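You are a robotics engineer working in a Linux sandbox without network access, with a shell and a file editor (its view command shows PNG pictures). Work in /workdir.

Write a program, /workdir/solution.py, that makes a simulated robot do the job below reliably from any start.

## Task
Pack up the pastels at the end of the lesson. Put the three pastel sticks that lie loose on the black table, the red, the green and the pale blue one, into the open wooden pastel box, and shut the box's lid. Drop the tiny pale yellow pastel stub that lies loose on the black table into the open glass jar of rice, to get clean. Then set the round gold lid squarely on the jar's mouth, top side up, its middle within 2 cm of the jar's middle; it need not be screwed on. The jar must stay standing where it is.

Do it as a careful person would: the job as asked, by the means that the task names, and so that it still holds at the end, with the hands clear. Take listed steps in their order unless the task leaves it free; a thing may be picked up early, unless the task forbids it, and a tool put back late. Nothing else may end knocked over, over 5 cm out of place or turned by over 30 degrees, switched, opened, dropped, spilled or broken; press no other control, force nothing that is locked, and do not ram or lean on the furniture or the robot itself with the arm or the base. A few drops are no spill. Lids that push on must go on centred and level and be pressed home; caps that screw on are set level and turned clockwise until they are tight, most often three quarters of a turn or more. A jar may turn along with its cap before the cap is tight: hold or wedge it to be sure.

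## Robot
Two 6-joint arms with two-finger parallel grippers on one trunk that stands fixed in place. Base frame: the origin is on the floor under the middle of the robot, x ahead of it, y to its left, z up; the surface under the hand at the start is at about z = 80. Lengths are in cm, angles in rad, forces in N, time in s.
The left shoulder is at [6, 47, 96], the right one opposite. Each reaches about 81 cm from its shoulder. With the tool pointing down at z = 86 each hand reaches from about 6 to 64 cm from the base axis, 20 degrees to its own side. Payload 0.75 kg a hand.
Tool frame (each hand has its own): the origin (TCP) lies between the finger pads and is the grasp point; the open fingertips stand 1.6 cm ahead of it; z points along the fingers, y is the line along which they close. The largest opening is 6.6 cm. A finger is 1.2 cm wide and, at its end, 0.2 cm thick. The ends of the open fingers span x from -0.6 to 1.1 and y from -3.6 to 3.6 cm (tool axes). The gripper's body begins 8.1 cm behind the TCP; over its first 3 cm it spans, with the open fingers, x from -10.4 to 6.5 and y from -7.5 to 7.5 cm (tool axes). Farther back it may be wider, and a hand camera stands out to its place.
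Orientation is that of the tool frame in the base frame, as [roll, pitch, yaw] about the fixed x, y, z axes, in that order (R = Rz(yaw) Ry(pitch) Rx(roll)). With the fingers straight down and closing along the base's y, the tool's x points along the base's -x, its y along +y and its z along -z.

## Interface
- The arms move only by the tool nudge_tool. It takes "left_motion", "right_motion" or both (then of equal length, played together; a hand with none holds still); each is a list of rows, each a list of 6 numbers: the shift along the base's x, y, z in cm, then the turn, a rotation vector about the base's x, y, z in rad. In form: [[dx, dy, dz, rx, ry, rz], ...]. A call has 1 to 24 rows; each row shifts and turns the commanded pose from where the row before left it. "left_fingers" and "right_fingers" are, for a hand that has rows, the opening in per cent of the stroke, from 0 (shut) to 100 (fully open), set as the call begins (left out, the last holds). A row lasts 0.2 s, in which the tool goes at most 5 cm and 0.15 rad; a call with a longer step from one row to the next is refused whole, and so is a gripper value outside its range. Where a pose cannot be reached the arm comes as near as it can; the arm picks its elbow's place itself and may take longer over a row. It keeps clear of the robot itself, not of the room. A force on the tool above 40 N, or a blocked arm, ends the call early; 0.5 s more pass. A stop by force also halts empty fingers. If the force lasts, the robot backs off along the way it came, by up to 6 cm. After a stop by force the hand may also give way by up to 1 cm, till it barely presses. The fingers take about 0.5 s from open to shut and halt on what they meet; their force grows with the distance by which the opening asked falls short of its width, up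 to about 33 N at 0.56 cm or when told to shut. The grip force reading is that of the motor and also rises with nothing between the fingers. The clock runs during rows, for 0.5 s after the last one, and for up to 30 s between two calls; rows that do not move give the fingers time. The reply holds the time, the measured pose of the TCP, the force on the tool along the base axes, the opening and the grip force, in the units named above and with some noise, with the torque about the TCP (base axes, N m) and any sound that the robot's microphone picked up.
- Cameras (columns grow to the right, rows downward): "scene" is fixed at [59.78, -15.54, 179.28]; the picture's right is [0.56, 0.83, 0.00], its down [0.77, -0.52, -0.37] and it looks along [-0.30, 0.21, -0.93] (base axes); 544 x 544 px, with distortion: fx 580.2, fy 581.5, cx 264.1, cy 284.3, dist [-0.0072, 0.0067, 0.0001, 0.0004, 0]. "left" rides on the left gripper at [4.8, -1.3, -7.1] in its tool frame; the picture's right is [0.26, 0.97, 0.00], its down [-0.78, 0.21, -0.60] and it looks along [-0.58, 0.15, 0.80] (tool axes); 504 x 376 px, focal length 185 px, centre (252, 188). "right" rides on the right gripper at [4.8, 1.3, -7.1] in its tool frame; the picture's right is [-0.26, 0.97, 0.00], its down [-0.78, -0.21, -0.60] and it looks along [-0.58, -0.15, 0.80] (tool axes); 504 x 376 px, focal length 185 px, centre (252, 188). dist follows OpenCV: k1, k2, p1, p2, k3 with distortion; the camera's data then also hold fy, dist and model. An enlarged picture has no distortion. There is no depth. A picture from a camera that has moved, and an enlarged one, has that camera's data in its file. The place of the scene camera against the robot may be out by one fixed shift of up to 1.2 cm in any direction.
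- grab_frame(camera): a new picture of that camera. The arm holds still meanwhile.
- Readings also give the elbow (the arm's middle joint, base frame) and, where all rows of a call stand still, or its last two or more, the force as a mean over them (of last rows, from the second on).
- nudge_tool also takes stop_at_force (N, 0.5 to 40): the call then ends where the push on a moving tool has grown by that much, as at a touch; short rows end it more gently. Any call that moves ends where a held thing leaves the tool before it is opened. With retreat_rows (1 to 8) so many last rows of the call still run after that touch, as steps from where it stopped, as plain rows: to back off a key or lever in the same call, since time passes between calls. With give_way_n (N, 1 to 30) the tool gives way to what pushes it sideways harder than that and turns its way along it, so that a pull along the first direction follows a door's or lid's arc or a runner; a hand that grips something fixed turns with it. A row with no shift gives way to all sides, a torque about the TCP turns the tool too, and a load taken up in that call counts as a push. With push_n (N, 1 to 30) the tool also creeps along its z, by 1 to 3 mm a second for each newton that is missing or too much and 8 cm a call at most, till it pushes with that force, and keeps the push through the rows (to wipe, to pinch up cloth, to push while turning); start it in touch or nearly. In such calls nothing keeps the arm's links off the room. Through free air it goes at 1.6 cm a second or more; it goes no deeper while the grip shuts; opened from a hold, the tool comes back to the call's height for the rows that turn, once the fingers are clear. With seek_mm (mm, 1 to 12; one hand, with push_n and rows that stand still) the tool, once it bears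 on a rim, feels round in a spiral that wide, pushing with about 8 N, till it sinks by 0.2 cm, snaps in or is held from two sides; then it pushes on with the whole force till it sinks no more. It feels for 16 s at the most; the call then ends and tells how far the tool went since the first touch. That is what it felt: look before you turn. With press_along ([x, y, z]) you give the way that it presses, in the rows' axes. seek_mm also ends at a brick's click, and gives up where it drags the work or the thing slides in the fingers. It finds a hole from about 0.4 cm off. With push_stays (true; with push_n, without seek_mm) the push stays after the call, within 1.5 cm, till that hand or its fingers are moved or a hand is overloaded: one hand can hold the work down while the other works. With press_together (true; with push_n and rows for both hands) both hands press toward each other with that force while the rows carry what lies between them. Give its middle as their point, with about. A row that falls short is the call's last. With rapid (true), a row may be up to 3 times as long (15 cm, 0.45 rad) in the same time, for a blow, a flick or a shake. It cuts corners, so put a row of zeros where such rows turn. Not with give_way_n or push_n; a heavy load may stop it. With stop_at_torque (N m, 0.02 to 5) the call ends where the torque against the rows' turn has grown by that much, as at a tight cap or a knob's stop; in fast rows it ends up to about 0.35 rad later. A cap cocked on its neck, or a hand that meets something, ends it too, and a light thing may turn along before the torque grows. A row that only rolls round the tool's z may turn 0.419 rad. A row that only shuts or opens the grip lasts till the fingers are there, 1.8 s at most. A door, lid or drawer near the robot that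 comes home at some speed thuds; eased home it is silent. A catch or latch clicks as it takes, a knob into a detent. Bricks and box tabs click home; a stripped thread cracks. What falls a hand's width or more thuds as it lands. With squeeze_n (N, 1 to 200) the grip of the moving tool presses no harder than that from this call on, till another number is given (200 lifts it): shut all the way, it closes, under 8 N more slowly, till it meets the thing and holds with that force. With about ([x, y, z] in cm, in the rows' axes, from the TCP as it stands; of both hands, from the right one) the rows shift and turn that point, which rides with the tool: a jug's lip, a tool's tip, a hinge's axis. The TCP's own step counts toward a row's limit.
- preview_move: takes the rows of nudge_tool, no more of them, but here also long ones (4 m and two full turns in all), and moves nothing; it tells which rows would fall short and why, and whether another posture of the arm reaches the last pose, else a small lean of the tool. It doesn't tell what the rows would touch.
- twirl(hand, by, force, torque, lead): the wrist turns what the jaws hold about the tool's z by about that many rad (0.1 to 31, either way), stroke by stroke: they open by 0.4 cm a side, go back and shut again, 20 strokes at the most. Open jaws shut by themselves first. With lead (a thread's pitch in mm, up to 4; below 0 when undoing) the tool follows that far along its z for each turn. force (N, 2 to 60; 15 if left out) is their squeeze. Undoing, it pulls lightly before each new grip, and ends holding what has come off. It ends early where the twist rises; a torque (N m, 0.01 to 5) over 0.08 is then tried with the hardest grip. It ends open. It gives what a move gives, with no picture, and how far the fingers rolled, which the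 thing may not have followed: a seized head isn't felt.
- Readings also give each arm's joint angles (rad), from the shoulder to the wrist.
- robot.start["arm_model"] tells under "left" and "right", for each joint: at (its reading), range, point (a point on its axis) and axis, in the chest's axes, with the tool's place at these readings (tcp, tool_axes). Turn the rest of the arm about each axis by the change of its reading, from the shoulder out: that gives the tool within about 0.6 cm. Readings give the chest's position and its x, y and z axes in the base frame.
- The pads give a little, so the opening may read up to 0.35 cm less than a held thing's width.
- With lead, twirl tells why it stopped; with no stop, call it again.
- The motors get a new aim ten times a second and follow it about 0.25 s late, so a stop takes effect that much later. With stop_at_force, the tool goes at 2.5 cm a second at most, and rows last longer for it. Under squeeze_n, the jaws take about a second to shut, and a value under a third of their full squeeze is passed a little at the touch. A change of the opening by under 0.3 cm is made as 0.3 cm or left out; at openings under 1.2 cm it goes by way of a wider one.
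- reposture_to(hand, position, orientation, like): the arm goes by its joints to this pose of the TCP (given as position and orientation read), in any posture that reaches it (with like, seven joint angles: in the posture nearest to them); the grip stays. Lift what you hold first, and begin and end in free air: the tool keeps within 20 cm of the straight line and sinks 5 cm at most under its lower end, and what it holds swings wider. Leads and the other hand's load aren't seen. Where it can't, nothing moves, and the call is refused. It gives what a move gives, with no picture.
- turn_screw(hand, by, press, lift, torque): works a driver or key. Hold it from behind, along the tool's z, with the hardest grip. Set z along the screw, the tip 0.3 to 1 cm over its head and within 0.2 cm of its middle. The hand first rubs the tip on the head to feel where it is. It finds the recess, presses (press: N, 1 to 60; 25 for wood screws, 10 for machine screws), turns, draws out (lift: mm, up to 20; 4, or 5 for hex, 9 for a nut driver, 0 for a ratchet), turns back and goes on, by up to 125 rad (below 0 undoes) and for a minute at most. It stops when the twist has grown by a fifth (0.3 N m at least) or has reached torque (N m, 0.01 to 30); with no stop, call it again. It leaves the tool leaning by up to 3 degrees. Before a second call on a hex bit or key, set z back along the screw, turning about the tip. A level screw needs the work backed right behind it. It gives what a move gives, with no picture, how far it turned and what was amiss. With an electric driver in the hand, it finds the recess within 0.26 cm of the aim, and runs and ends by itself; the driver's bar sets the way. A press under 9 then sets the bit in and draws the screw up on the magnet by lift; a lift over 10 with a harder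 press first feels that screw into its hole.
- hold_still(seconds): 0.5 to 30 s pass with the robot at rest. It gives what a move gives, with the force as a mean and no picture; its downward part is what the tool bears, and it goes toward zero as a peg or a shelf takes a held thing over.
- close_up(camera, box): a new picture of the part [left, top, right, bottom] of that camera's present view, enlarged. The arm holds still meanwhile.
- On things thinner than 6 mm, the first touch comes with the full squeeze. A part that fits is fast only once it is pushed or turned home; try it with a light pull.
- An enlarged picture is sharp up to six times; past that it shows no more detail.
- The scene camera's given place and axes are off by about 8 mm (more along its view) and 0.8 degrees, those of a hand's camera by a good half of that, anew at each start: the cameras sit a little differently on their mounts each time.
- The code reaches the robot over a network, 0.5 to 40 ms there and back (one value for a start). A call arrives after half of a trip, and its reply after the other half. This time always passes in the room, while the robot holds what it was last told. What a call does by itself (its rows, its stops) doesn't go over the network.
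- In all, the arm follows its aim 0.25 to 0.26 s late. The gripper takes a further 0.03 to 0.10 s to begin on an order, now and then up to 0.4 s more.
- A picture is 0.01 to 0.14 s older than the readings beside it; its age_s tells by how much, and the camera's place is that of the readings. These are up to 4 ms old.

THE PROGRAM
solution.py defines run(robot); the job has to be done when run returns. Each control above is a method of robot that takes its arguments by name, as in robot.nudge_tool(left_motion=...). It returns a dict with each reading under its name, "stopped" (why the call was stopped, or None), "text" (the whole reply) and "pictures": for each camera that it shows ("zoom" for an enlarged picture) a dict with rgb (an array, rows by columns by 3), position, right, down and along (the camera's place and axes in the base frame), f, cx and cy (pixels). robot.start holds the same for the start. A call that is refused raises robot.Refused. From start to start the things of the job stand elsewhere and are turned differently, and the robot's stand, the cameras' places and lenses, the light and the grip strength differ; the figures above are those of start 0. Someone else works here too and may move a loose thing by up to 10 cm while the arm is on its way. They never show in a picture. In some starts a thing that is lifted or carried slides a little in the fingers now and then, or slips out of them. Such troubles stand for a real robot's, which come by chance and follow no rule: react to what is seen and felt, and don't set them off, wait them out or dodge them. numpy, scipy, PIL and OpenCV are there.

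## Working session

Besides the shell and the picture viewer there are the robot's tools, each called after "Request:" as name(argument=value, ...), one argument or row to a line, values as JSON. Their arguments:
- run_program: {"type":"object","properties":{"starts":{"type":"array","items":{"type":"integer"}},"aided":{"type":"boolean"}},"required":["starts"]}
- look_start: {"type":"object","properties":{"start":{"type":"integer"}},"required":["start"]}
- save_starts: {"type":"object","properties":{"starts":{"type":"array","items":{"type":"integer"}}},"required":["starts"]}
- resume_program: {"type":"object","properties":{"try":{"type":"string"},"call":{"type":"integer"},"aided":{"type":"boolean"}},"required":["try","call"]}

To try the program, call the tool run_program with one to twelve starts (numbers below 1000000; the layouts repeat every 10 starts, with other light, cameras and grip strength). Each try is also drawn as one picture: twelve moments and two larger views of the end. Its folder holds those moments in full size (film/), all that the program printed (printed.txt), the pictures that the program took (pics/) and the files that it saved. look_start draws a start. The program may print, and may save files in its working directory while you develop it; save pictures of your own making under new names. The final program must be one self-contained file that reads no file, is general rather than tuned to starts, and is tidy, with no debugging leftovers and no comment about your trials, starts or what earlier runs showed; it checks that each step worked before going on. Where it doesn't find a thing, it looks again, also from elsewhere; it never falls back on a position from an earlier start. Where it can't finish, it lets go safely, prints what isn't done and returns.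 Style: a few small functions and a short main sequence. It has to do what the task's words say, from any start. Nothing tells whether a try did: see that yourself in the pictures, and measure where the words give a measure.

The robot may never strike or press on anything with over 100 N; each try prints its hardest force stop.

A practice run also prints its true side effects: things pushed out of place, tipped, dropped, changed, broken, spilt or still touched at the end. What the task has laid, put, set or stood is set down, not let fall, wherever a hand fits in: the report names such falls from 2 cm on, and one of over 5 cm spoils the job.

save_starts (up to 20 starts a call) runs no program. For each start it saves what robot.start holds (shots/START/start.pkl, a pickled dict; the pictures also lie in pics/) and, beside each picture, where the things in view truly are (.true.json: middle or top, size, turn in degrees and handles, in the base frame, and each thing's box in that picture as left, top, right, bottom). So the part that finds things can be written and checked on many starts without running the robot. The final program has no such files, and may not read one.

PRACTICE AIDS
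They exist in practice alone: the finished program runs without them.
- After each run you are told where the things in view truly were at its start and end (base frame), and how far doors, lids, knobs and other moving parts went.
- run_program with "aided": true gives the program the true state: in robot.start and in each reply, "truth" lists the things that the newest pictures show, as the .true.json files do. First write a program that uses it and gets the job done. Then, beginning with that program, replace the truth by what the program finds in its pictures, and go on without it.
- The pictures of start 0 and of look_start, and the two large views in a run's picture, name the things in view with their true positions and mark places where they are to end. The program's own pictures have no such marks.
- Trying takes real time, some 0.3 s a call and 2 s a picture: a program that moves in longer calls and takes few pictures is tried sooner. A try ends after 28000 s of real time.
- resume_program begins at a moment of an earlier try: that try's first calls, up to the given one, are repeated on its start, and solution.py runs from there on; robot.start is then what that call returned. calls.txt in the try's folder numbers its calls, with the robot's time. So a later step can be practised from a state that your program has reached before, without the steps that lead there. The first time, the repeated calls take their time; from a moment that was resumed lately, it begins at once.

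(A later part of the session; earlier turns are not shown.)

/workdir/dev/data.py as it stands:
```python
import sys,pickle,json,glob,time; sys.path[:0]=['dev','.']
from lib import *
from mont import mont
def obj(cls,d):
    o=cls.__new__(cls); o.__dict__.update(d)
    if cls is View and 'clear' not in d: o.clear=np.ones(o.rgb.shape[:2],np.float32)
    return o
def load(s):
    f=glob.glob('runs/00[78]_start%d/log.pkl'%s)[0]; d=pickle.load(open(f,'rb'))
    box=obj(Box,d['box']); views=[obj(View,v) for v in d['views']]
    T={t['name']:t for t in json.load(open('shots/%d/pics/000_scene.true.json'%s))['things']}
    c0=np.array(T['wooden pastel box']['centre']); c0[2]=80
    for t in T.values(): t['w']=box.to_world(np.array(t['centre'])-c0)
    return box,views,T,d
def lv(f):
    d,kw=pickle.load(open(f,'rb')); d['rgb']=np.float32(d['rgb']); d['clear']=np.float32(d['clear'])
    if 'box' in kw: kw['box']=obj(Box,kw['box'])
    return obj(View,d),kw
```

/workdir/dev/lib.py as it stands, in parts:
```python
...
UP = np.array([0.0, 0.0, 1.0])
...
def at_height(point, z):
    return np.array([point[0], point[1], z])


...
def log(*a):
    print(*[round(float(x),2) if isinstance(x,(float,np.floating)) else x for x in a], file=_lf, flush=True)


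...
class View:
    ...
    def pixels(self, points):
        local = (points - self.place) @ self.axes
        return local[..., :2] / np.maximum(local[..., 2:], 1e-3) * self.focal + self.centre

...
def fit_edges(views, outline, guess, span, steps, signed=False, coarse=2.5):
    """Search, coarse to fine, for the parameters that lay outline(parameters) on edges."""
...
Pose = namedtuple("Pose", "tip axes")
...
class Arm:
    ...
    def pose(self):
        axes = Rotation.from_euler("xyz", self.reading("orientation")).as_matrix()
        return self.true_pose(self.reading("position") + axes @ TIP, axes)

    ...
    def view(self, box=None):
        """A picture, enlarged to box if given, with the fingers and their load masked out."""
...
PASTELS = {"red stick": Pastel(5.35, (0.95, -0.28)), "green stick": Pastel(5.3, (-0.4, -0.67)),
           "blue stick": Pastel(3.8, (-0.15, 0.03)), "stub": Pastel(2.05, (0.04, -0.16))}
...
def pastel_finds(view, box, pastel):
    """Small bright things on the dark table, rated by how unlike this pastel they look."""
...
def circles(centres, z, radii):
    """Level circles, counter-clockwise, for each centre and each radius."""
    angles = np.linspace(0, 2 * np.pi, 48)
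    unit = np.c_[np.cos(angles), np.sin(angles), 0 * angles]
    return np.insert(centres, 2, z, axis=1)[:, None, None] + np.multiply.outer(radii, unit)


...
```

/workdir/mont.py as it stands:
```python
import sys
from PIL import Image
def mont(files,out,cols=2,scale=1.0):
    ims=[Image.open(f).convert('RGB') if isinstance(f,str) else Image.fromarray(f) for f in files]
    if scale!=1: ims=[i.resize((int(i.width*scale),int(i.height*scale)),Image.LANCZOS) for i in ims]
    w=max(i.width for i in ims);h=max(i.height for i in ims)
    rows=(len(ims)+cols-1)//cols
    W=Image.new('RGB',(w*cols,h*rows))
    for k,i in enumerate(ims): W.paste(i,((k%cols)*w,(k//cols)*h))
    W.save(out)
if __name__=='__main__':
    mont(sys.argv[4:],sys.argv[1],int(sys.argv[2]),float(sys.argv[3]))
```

```bash
cd /workdir && python3 - <<'EOF'
import pickle,glob,numpy as np
for s in (26,28,20):
    N=pickle.load(open('runs/014_start%d/notes.pkl'%s,'rb'))
    for i,(side,rows,opt,r) in enumerate(N):
        T={t['name']:t for t in r.get('truth') or []}
        if 'pastel box lid' in T and 0.5<T['pastel box lid']['now']<103 :
            print(s,i,r['time'],len(rows),opt.get('left_fingers'),r['left_position'],r['left_wrist_force'],r['left_grip_width'],T['pastel box lid']['now'],T.get('wooden pastel box',{}).get('centre'))
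EOF
cat > dev/t14.py <<'EOF'
from data import *
ims=[]
for f in sys.argv[1:]:
    v,kw=lv(f); ims.append(np.uint8(v.rgb*(0.6+0.4*v.clear[...,None])))
    if kw.get('name') in PASTELS and 'expected' in kw:
        for k,fd in enumerate(pastel_finds(v,kw['box'],PASTELS[kw['name']])):
            if np.linalg.norm(fd.centre-kw['expected'][1])<2: print(f,fd,v.misfits[-1])
mont(ims,'pics/m.png',2,1)
EOF
python3 dev/t14.py runs/014_start27/v02[45]_* runs/014_start27/v03[67]_*
```

```text
26 85 146.0 5 None [54.79, 20.72, 97.37] [20.0, -2.0, -5.7] 2.93 90.8 [45.0, 7.0, 81.1]
26 86 147.4 4 None [50.81, 20.88, 96.74] [16.7, -0.6, -6.9] 2.93 68.4 [45.0, 7.0, 81.1]
26 87 148.7 4 None [47.57, 20.47, 95.6] [15.1, -1.1, -6.0] 2.93 54.9 [45.0, 7.0, 81.1]
26 88 149.8 2 100 [47.44, 20.43, 95.68] [15.6, -1.2, -7.7] 6.61 48.2 [45.0, 7.0, 81.1]
26 89 150.7 2 None [46.83, 19.9, 95.51] [-3.3, 3.1, -8.7] 6.61 45.7 [45.0, 7.0, 81.1]
26 90 152.2 4 None [43.94, 19.49, 93.13] [15.0, -2.9, -6.8] 6.61 31.9 [45.0, 7.0, 81.1]
26 91 153.7 5 None [41.8, 19.04, 89.98] [16.2, -1.7, -7.8] 6.61 18.2 [45.0, 7.0, 81.1]
26 92 155.6 5 None [41.17, 18.25, 88.28] [11.4, -0.4, -7.1] 6.61 11.6 [45.2, 6.3, 81.1]
26 93 156.9 4 None [40.72, 18.46, 87.04] [4.7, 0.7, 4.7] 6.61 6.3 [45.2, 6.3, 81.1]
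28 76 136.5 5 None [49.09, 24.95, 97.21] [15.5, -0.3, -6.8] 3.0 90.6 [40.0, 12.0, 81.1]
28 77 137.8 4 None [45.42, 24.9, 96.77] [14.3, 0.3, -7.0] 3.0 68.8 [40.0, 12.0, 81.1]
28 78 139.1 4 None [42.04, 24.62, 95.61] [13.2, -0.5, -8.1] 3.0 54.7 [40.0, 12.0, 81.1]
28 79 140.2 2 100 [42.0, 24.58, 95.61] [13.1, -0.7, -7.8] 6.59 48.0 [40.0, 12.0, 81.1]
28 80 141.2 2 None [41.43, 24.06, 95.55] [1.3, 1.2, -8.4] 6.59 46.1 [40.0, 12.0, 81.1]
28 81 142.7 5 None [38.49, 23.34, 93.03] [12.4, -0.2, -6.9] 6.59 32.0 [40.0, 12.0, 81.1]
28 82 144.2 5 None [36.13, 22.88, 90.06] [12.6, -0.9, -7.4] 6.59 18.3 [40.0, 12.0, 81.1]
28 83 145.8 4 None [35.38, 22.35, 88.28] [13.4, -1.1, -7.9] 6.59 11.9 [40.0, 12.0, 81.1]
28 84 147.0 3 None [35.07, 22.59, 87.51] [3.4, -0.5, 5.2] 6.59 7.4 [40.0, 12.0, 81.1]
20 75 128.2 5 None [48.79, 15.23, 96.37] [16.4, -4.2, -7.3] 3.17 90.9 [39.9, 2.2, 81.1]
20 76 129.5 4 None [45.04, 15.19, 96.13] [15.7, -3.9, -8.1] 3.17 69.0 [39.9, 2.2, 81.1]
20 77 130.9 4 None [41.7, 14.84, 94.91] [14.0, -5.2, -8.3] 3.17 55.2 [39.9, 2.2, 81.1]
20 78 133.2 2 100 [41.6, 14.84, 94.82] [-4.0, 1.9, 0.0] 6.57 48.8 [39.9, 2.2, 81.1]
20 79 134.2 2 None [41.07, 14.21, 94.88] [-0.8, 1.0, -10.2] 6.57 47.0 [39.9, 2.2, 81.1]
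20 80 135.7 5 None [38.1, 13.74, 92.47] [13.6, -5.9, -8.8] 6.57 33.2 [39.9, 2.2, 81.1]
20 81 137.2 5 None [35.9, 13.34, 89.28] [13.6, -5.7, -7.9] 6.57 19.5 [39.9, 2.2, 81.1]
20 82 138.8 4 None [35.18, 13.02, 87.6] [12.6, -6.3, -8.7] 6.57 13.3 [39.9, 2.2, 81.1]
20 83 140.2 4 None [34.71, 13.14, 86.81] [2.3, 0.3, 4.7] 6.57 9.9 [39.9, 2.2, 81.1]
runs/014_start27/v037_whole.pkl Find(doubt=np.float64(0.9667229001528816), centre=array([44.06, 20.23, 80.68]), yaw=np.float64(94.4165696081821)) (array([-0.13, -0.46, -0.07, -0.49,  0.  ,  0.  ,  0.7 ]), array([0.11, 0.74]), array([-0.03, -0.17]), array([-0.41, -0.76], dtype=float32))
runs/014_start27/v037_whole.pkl Find(doubt=np.float64(2.852123167659035), centre=array([44.05, 20.25, 80.68]), yaw=np.float64(94.2770877342948)) (array([-0.51, -0.6 , -0.08, -0.51,  0.  ,  0.  ,  1.4 ]), array([0.11, 0.74]), array([-0.11, -0.22]), array([-0.41, -0.76], dtype=float32))
```

View /workdir/pics/m.png

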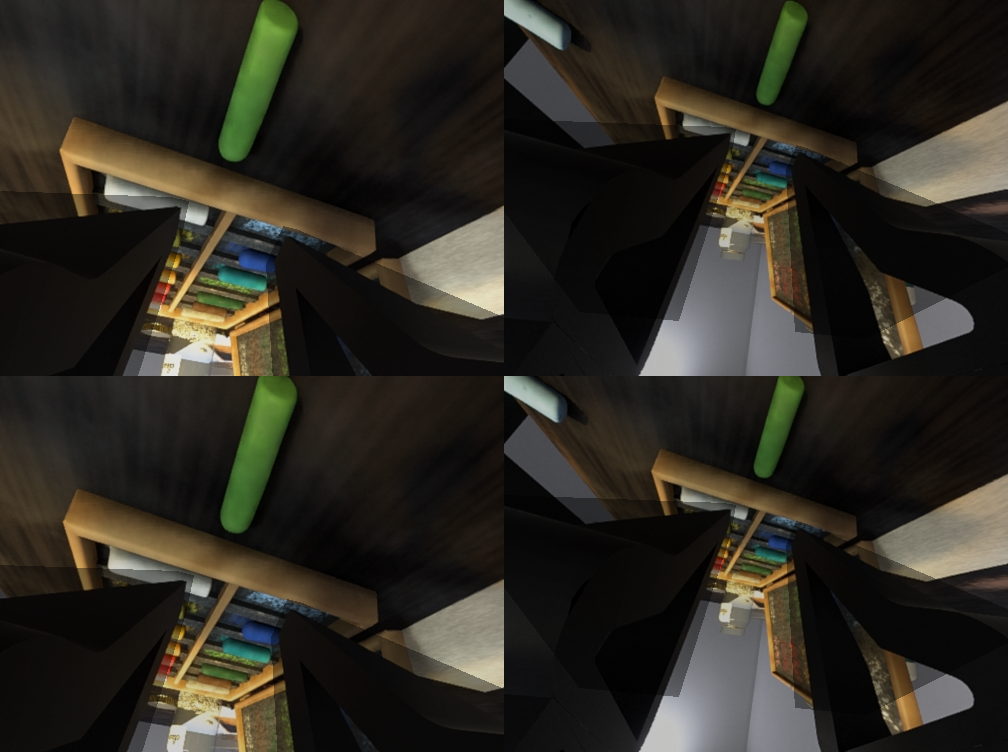

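```bash
cd /workdir && cat > dev/t15.py <<'EOF'
from data import *
import re
def lid_outline(view, guess, hinge):
    angles=np.linspace(0,2*np.pi,48); unit=np.c_[np.cos(angles),np.sin(angles),0*angles]
    toward=np.arctan2(*(view.place-guess)[1::-1]); a2=toward+np.linspace(-1,1,48)
    curves=np.array([unit*R1+[0,0,0.72], np.c_[np.cos(a2),np.sin(a2),0*a2]*3.05-[0,0,0.75]])
    ahead=np.cross(hinge,UP)
    def outline(tries):
        rot=Rotation.from_rotvec(np.outer(tries[:,3],hinge)).as_matrix()
        return np.einsum('nij,cpj->ncpi',rot,curves)+(guess+tries[:,:3]@[ahead,hinge,UP])[:,None,None]
    return outline
ims=[]
for R1 in (3.0,):
  for s in range(20,30):
    pl=[l for l in open('runs/014_start%d/log.txt'%s) if l.startswith('plan lid')][0].split(); pitch=float(pl[3])
    for f in sorted(glob.glob('runs/014_start%d/v*_gripped.pkl'%s))[-1:]+sorted(glob.glob('runs/014_start%d/v*_held.pkl'%s))[3:]:
        v,kw=lv(f); pose=Pose(*kw['pose']); v.clear[:]=1
        guess=pose.tip+UP*(0.75-0.4-0.5*abs(np.sin(np.radians(pitch))))
        hinge=pose.axes[:,1]*[1,1,0]; hinge/=np.linalg.norm(hinge)
        o=lid_outline(v,guess,hinge); t0=time.time()
        b,sup=fit_edges([v],o,[0,0,0,0],[0.7,0.15,0.7,0.25],9,False,5)
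        print(s,f[-12:],pitch,b[:3],np.degrees(b[3]).round(1),round(sup,2),round(time.time()-t0,1))
        im=np.ascontiguousarray(np.uint8(255*(v.rgb/255)**0.6))
        for p in v.pixels(o(b[None])[0]).reshape(-1,2): cv2.circle(im,tuple(np.int32(p).tolist()),1,(255,0,0),-1)
        ims.append(im)
mont(ims[:16],'pics/m.png',4,0.75)
EOF
python3 dev/t15.py
```

```text
20 _gripped.pkl 0.0 [ 0.53 -0.07 -0.04] 7.3 0.64 0.4
20 077_held.pkl 0.0 [ 0.58 -0.04 -0.09] 6.7 0.52 0.3
21 _gripped.pkl 0.0 [ 0.37 -0.04  0.09] 6.7 0.6 0.3
21 077_held.pkl 0.0 [ 0.34 -0.17  0.48] 13.7 0.5 0.3
22 _gripped.pkl 15.0 [ 0.51 -0.09 -0.12] 7.4 0.61 0.3
23 _gripped.pkl 0.0 [ 0.33 -0.05  0.02] 7.5 0.64 0.3
23 077_held.pkl 0.0 [-0.14 -0.03 -0.14] -13.9 0.38 0.3
24 _gripped.pkl 15.0 [-0.03 -0.02  0.1 ] -1.4 0.72 0.3
24 077_held.pkl 15.0 [ 0.64 -0.05  0.12] 10.0 0.55 0.3
25 _gripped.pkl 25.0 [0.12 0.   0.3 ] 0.2 0.75 0.3
25 077_held.pkl 25.0 [ 0.25 -0.03  0.21] -2.4 0.59 0.3
26 _gripped.pkl 15.0 [ 0.76 -0.07  0.36] 9.6 0.62 0.3
26 077_held.pkl 15.0 [ 0.85 -0.07  0.3 ] 8.6 0.56 0.3
27 _gripped.pkl 15.0 [ 0.99 -0.19 -0.07] 7.6 0.58 0.4
27 089_held.pkl 15.0 [0.09 0.01 0.14] -1.2 0.67 0.3
28 _gripped.pkl 15.0 [ 0.75 -0.05 -0.02] 9.7 0.6 0.3
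28 077_held.pkl 15.0 [ 0.16  0.02 -0.02] -1.0 0.62 0.3
29 _gripped.pkl 0.0 [-0.02  0.    0.2 ] -1.8 0.67 0.3
29 077_held.pkl 0.0 [0.07 0.   0.15] -0.1 0.53 0.3
```

View /workdir/pics/m.png

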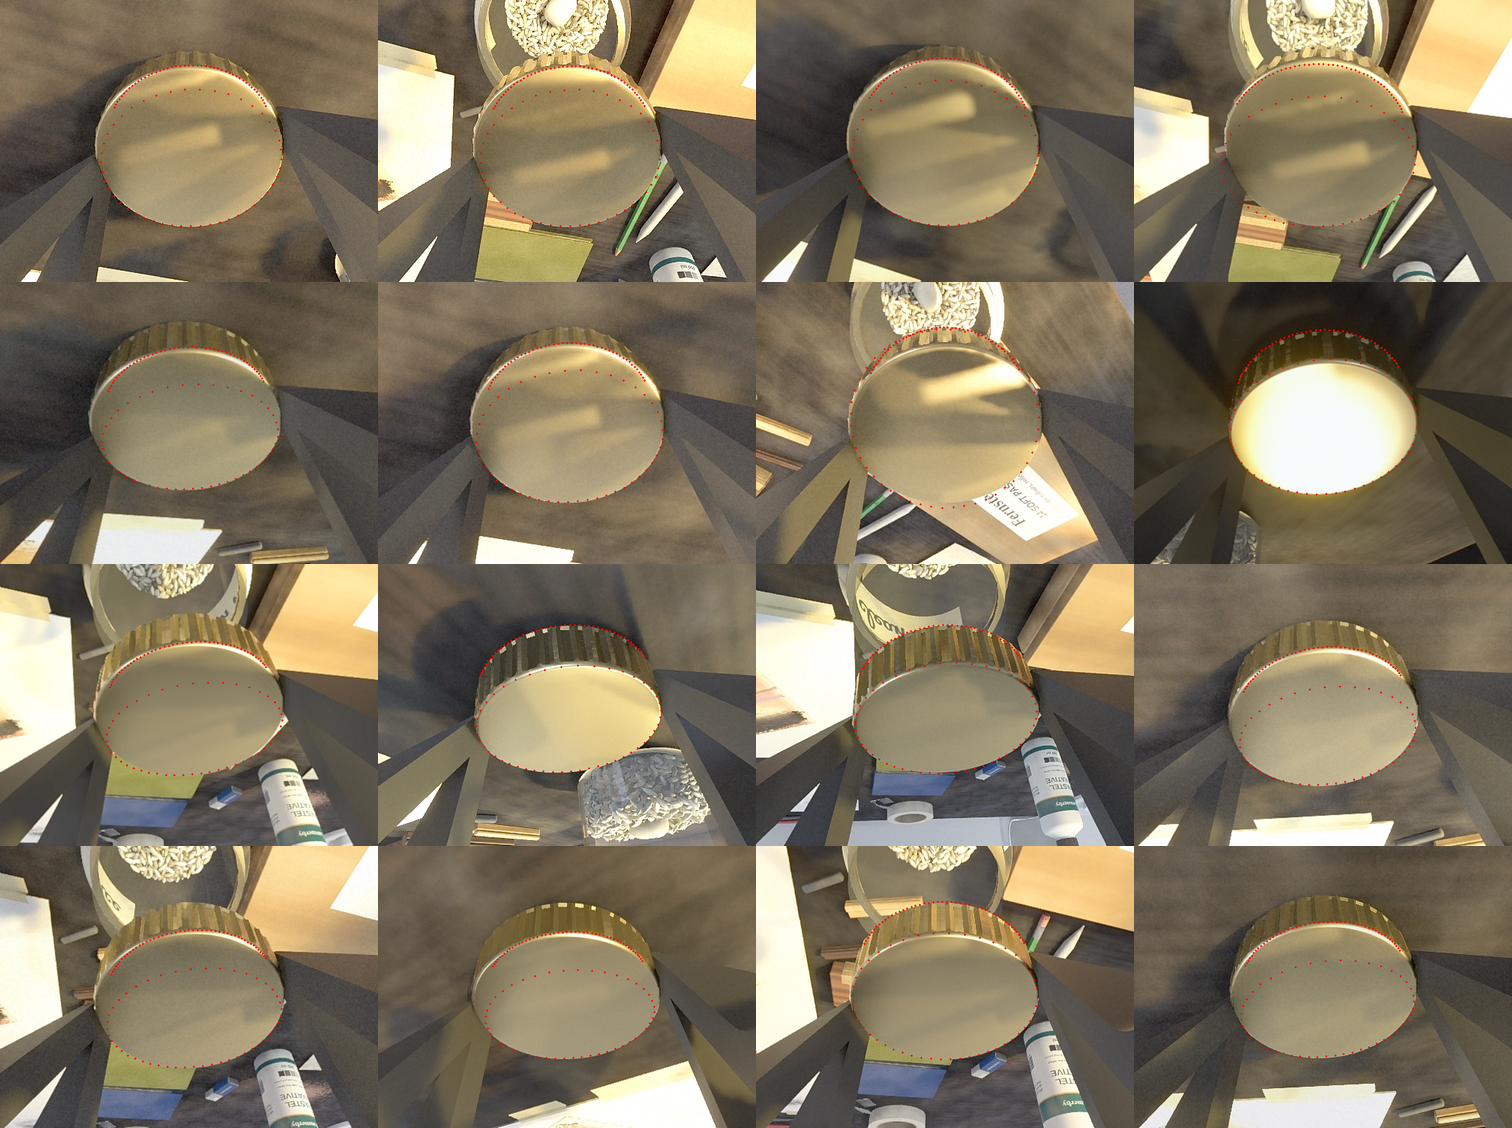

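```bash
cd /workdir && cat > dev/t15.py <<'EOF'
from data import *
import re
def lid_outline(view, guess, hinge, R1, nb):
    angles=np.linspace(0,2*np.pi,72); unit=np.c_[np.cos(angles),np.sin(angles),0*angles]
    curves=np.array([unit*R1+[0,0,0.72]])
    ahead=np.cross(hinge,UP)
    def outline(tries):
        rot=Rotation.from_rotvec(np.outer(tries[:,2],hinge)).as_matrix()
        return np.einsum('nij,cpj->ncpi',rot,curves)+(guess+tries[:,:2]@[ahead,UP])[:,None,None]
    return outline
D=[]
for s in range(20,30):
    pl=[l for l in open('runs/014_start%d/log.txt'%s) if l.startswith('plan lid')][0].split(); pitch=float(pl[3])
    for f in sorted(glob.glob('runs/014_start%d/v*_gripped.pkl'%s))[-1:]+sorted(glob.glob('runs/014_start%d/v*_held.pkl'%s))[3:]:
        v,kw=lv(f); pose=Pose(*kw['pose']); v.clear[:]=1
        guess=pose.tip+UP*(0.75-0.4-0.5*abs(np.sin(np.radians(pitch))))
        hinge=pose.axes[:,1]*[1,1,0]; hinge/=np.linalg.norm(hinge)
        D.append((s,f,pitch,v,guess,hinge))
for R1,signed in ((3.0,False),(3.0,True),(2.96,False)):
    ims=[]; print(R1,signed)
    for s,f,pitch,v,guess,hinge in D:
        o=lid_outline(v,guess,hinge,R1,0); t0=time.time()
        b,sup=fit_edges([v],o,[0,0,0],[0.8,0.8,0.25],21,signed,3)
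        print(s,f[-12:],pitch,b[:2],np.degrees(b[2]).round(1),round(sup,2),round(time.time()-t0,1))
        im=np.ascontiguousarray(np.uint8(255*(v.rgb/255)**0.6))
        for p in v.pixels(o(b[None])[0]).reshape(-1,2): cv2.circle(im,tuple(np.int32(p).tolist()),1,(255,0,0),-1)
        ims.append(im)
    if R1==3.0 and not signed: mont(ims[:16],'pics/m.png',4,0.75)
EOF
python3 dev/t15.py
```

```text
3.0 False
20 _gripped.pkl 0.0 [0.09 0.08] 0.0 0.79 0.2
20 077_held.pkl 0.0 [0.16 0.02] -0.8 0.73 0.2
21 _gripped.pkl 0.0 [0.02 0.15] -0.9 0.8 0.2
21 077_held.pkl 0.0 [0.1  0.13] 0.5 0.66 0.2
22 _gripped.pkl 15.0 [-0.19  0.04] -0.5 0.8 0.2
23 _gripped.pkl 0.0 [-0.13  0.12] 0.1 0.82 0.2
23 077_held.pkl 0.0 [-0.06  0.05] 1.2 0.62 0.2
24 _gripped.pkl 15.0 [0.04 0.06] -1.2 0.86 0.2
24 077_held.pkl 15.0 [-0.    0.08] -1.5 0.71 0.2
25 _gripped.pkl 25.0 [0.09 0.29] -0.7 0.81 0.2
25 077_held.pkl 25.0 [0.14 0.32] 0.1 0.74 0.2
26 _gripped.pkl 15.0 [0.08 0.42] -0.6 0.81 0.2
26 077_held.pkl 15.0 [0.14 0.43] 0.5 0.74 0.2
27 _gripped.pkl 15.0 [0.06 0.15] -1.1 0.83 0.2
27 089_held.pkl 15.0 [0.11 0.14] -1.4 0.75 0.2
28 _gripped.pkl 15.0 [0.08 0.04] -0.0 0.83 0.2
28 077_held.pkl 15.0 [0.17 0.  ] 0.2 0.68 0.2
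29 _gripped.pkl 0.0 [-0.02  0.2 ] -1.4 0.79 0.2
29 077_held.pkl 0.0 [0.06 0.18] -0.0 0.69 0.2
3.0 True
20 _gripped.pkl 0.0 [0.1  0.08] -0.2 0.77 0.2
20 077_held.pkl 0.0 [0.04 0.24] 1.5 0.53 0.2
21 _gripped.pkl 0.0 [0.02 0.15] -0.9 0.8 0.2
21 077_held.pkl 0.0 [0.02 0.18] -0.7 0.6 0.2
22 _gripped.pkl 15.0 [-0.19  0.04] -0.5 0.8 0.2
23 _gripped.pkl 0.0 [-0.14  0.12] 0.1 0.81 0.2
23 077_held.pkl 0.0 [-0.16  0.14] 1.4 0.39 0.2
24 _gripped.pkl 15.0 [0.04 0.06] -1.2 0.86 0.2
24 077_held.pkl 15.0 [-0.02  0.11] -1.2 0.58 0.2
25 _gripped.pkl 25.0 [0.09 0.3 ] -0.7 0.81 0.2
25 077_held.pkl 25.0 [0.11 0.28] -1.4 0.66 0.2
26 _gripped.pkl 15.0 [0.08 0.42] -0.6 0.81 0.2
26 077_held.pkl 15.0 [0.1  0.43] -0.8 0.63 0.2
27 _gripped.pkl 15.0 [0.06 0.15] -1.1 0.83 0.2
27 089_held.pkl 15.0 [0.08 0.17] -1.3 0.67 0.2
28 _gripped.pkl 15.0 [0.08 0.04] -0.0 0.83 0.2
28 077_held.pkl 15.0 [0.1  0.01] -0.3 0.57 0.2
29 _gripped.pkl 0.0 [-0.02  0.2 ] -1.4 0.79 0.2
29 077_held.pkl 0.0 [-0.15  0.21] 5.6 0.37 0.2
2.96 False
20 _gripped.pkl 0.0 [0.05 0.16] -0.7 0.82 0.2
20 077_held.pkl 0.0 [0.1  0.11] -1.5 0.75 0.2
21 _gripped.pkl 0.0 [-0.02  0.21] -1.5 0.79 0.2
21 077_held.pkl 0.0 [0.05 0.2 ] 0.3 0.67 0.2
22 _gripped.pkl 15.0 [-0.26  0.1 ] -0.8 0.82 0.2
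23 _gripped.pkl 0.0 [-0.21  0.23] 0.2 0.82 0.2
23 077_held.pkl 0.0 [-0.11  0.11] 0.9 0.62 0.2
24 _gripped.pkl 15.0 [-0.02  0.16] -0.4 0.88 0.2
24 077_held.pkl 15.0 [-0.07  0.19] 0.3 0.7 0.2
25 _gripped.pkl 25.0 [0.02 0.35] -0.9 0.81 0.2
25 077_held.pkl 25.0 [0.06 0.36] -0.1 0.74 0.2
26 _gripped.pkl 15.0 [0.01 0.49] -0.9 0.82 0.2
26 077_held.pkl 15.0 [0.07 0.5 ] 0.2 0.76 0.2
27 _gripped.pkl 15.0 [0.   0.22] -1.5 0.8 0.2
27 089_held.pkl 15.0 [0.07 0.22] -0.5 0.76 0.2
28 _gripped.pkl 15.0 [-0.    0.13] -0.3 0.82 0.2
28 077_held.pkl 15.0 [0.1  0.05] 0.0 0.67 0.2
29 _gripped.pkl 0.0 [-0.08  0.28] -2.1 0.79 0.2
29 077_held.pkl 0.0 [0.   0.27] -0.2 0.68 0.2
```

```bash
cd /workdir && cat > dev/t16.py <<'EOF'
from data import *
ims=[]
for s in range(20,30):
    for f in sorted(glob.glob('runs/014_start%d/v*_capped.pkl'%s)):
        v,kw=lv(f)
        unit=circles(np.zeros((1,2)),0,[3.0])[0]
        def outline(tries):
            rot=Rotation.from_rotvec(np.insert(tries[:,3:],2,0,axis=1)).as_matrix() if tries.shape[1]>3 else np.eye(3)[None]
            return np.einsum('nij,cpj->ncpi',rot,unit)+tries[:,None,None,:3]
        g=at_height(kw['jar'],93.45)
        b,sup=fit_edges([v],outline,g,[1.2,1.2,0.9],25,False,3)
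        t0=time.time(); b2,sup2=fit_edges([v],outline,[*b,0,0],[0.3,0.3,0.3,.15,.15],7,False,2)
        print(s,b-g,round(sup,2),'|',b2[:3]-g,np.degrees(b2[3:]),round(sup2,2),round(time.time()-t0,1))
        im=np.ascontiguousarray(np.uint8(255*(v.rgb/255)**0.8))
        for p in v.pixels(outline(b[None])[0]).reshape(-1,2): cv2.circle(im,tuple(np.int32(p).tolist()),1,(255,0,0),-1)
        ims.append(im)
mont(ims[:9],'pics/m.png',3,0.8)
EOF
python3 dev/t16.py
```

```text
20 [ 0.02  0.1  -0.15] 0.79 | [ 0.01  0.11 -0.14] [-0.63 -0.14] 0.79 0.8
21 [ 0.11 -0.03  0.03] 0.77 | [ 0.08 -0.01  0.19] [-1.61  2.95] 0.78 0.8
23 [0.39 0.31 0.02] 0.69 | [ 0.4   0.29 -0.  ] [1.78 0.78] 0.71 0.8
24 [ 0.07 -0.   -0.19] 0.77 | [ 0.11  0.05 -0.24] [-2.02 -0.47] 0.78 0.8
25 [-0.23 -0.12  0.4 ] 0.49 | [-0.74 -0.22  0.36] [  1.07 -11.77] 0.66 0.8
26 [ 0.15  0.02 -0.27] 0.73 | [-0.02  0.04 -0.12] [-2.79  0.22] 0.77 0.8
27 [ 0.24  0.1  -0.03] 0.78 | [ 0.22  0.09 -0.  ] [0.07 0.77] 0.8 0.8
28 [ 0.11  0.02 -0.28] 0.65 | [ 0.09  0.   -0.21] [-1.47  0.85] 0.69 0.8
29 [0.06 0.28 0.13] 0.79 | [0.04 0.27 0.16] [-1.   0.4] 0.79 0.8
```

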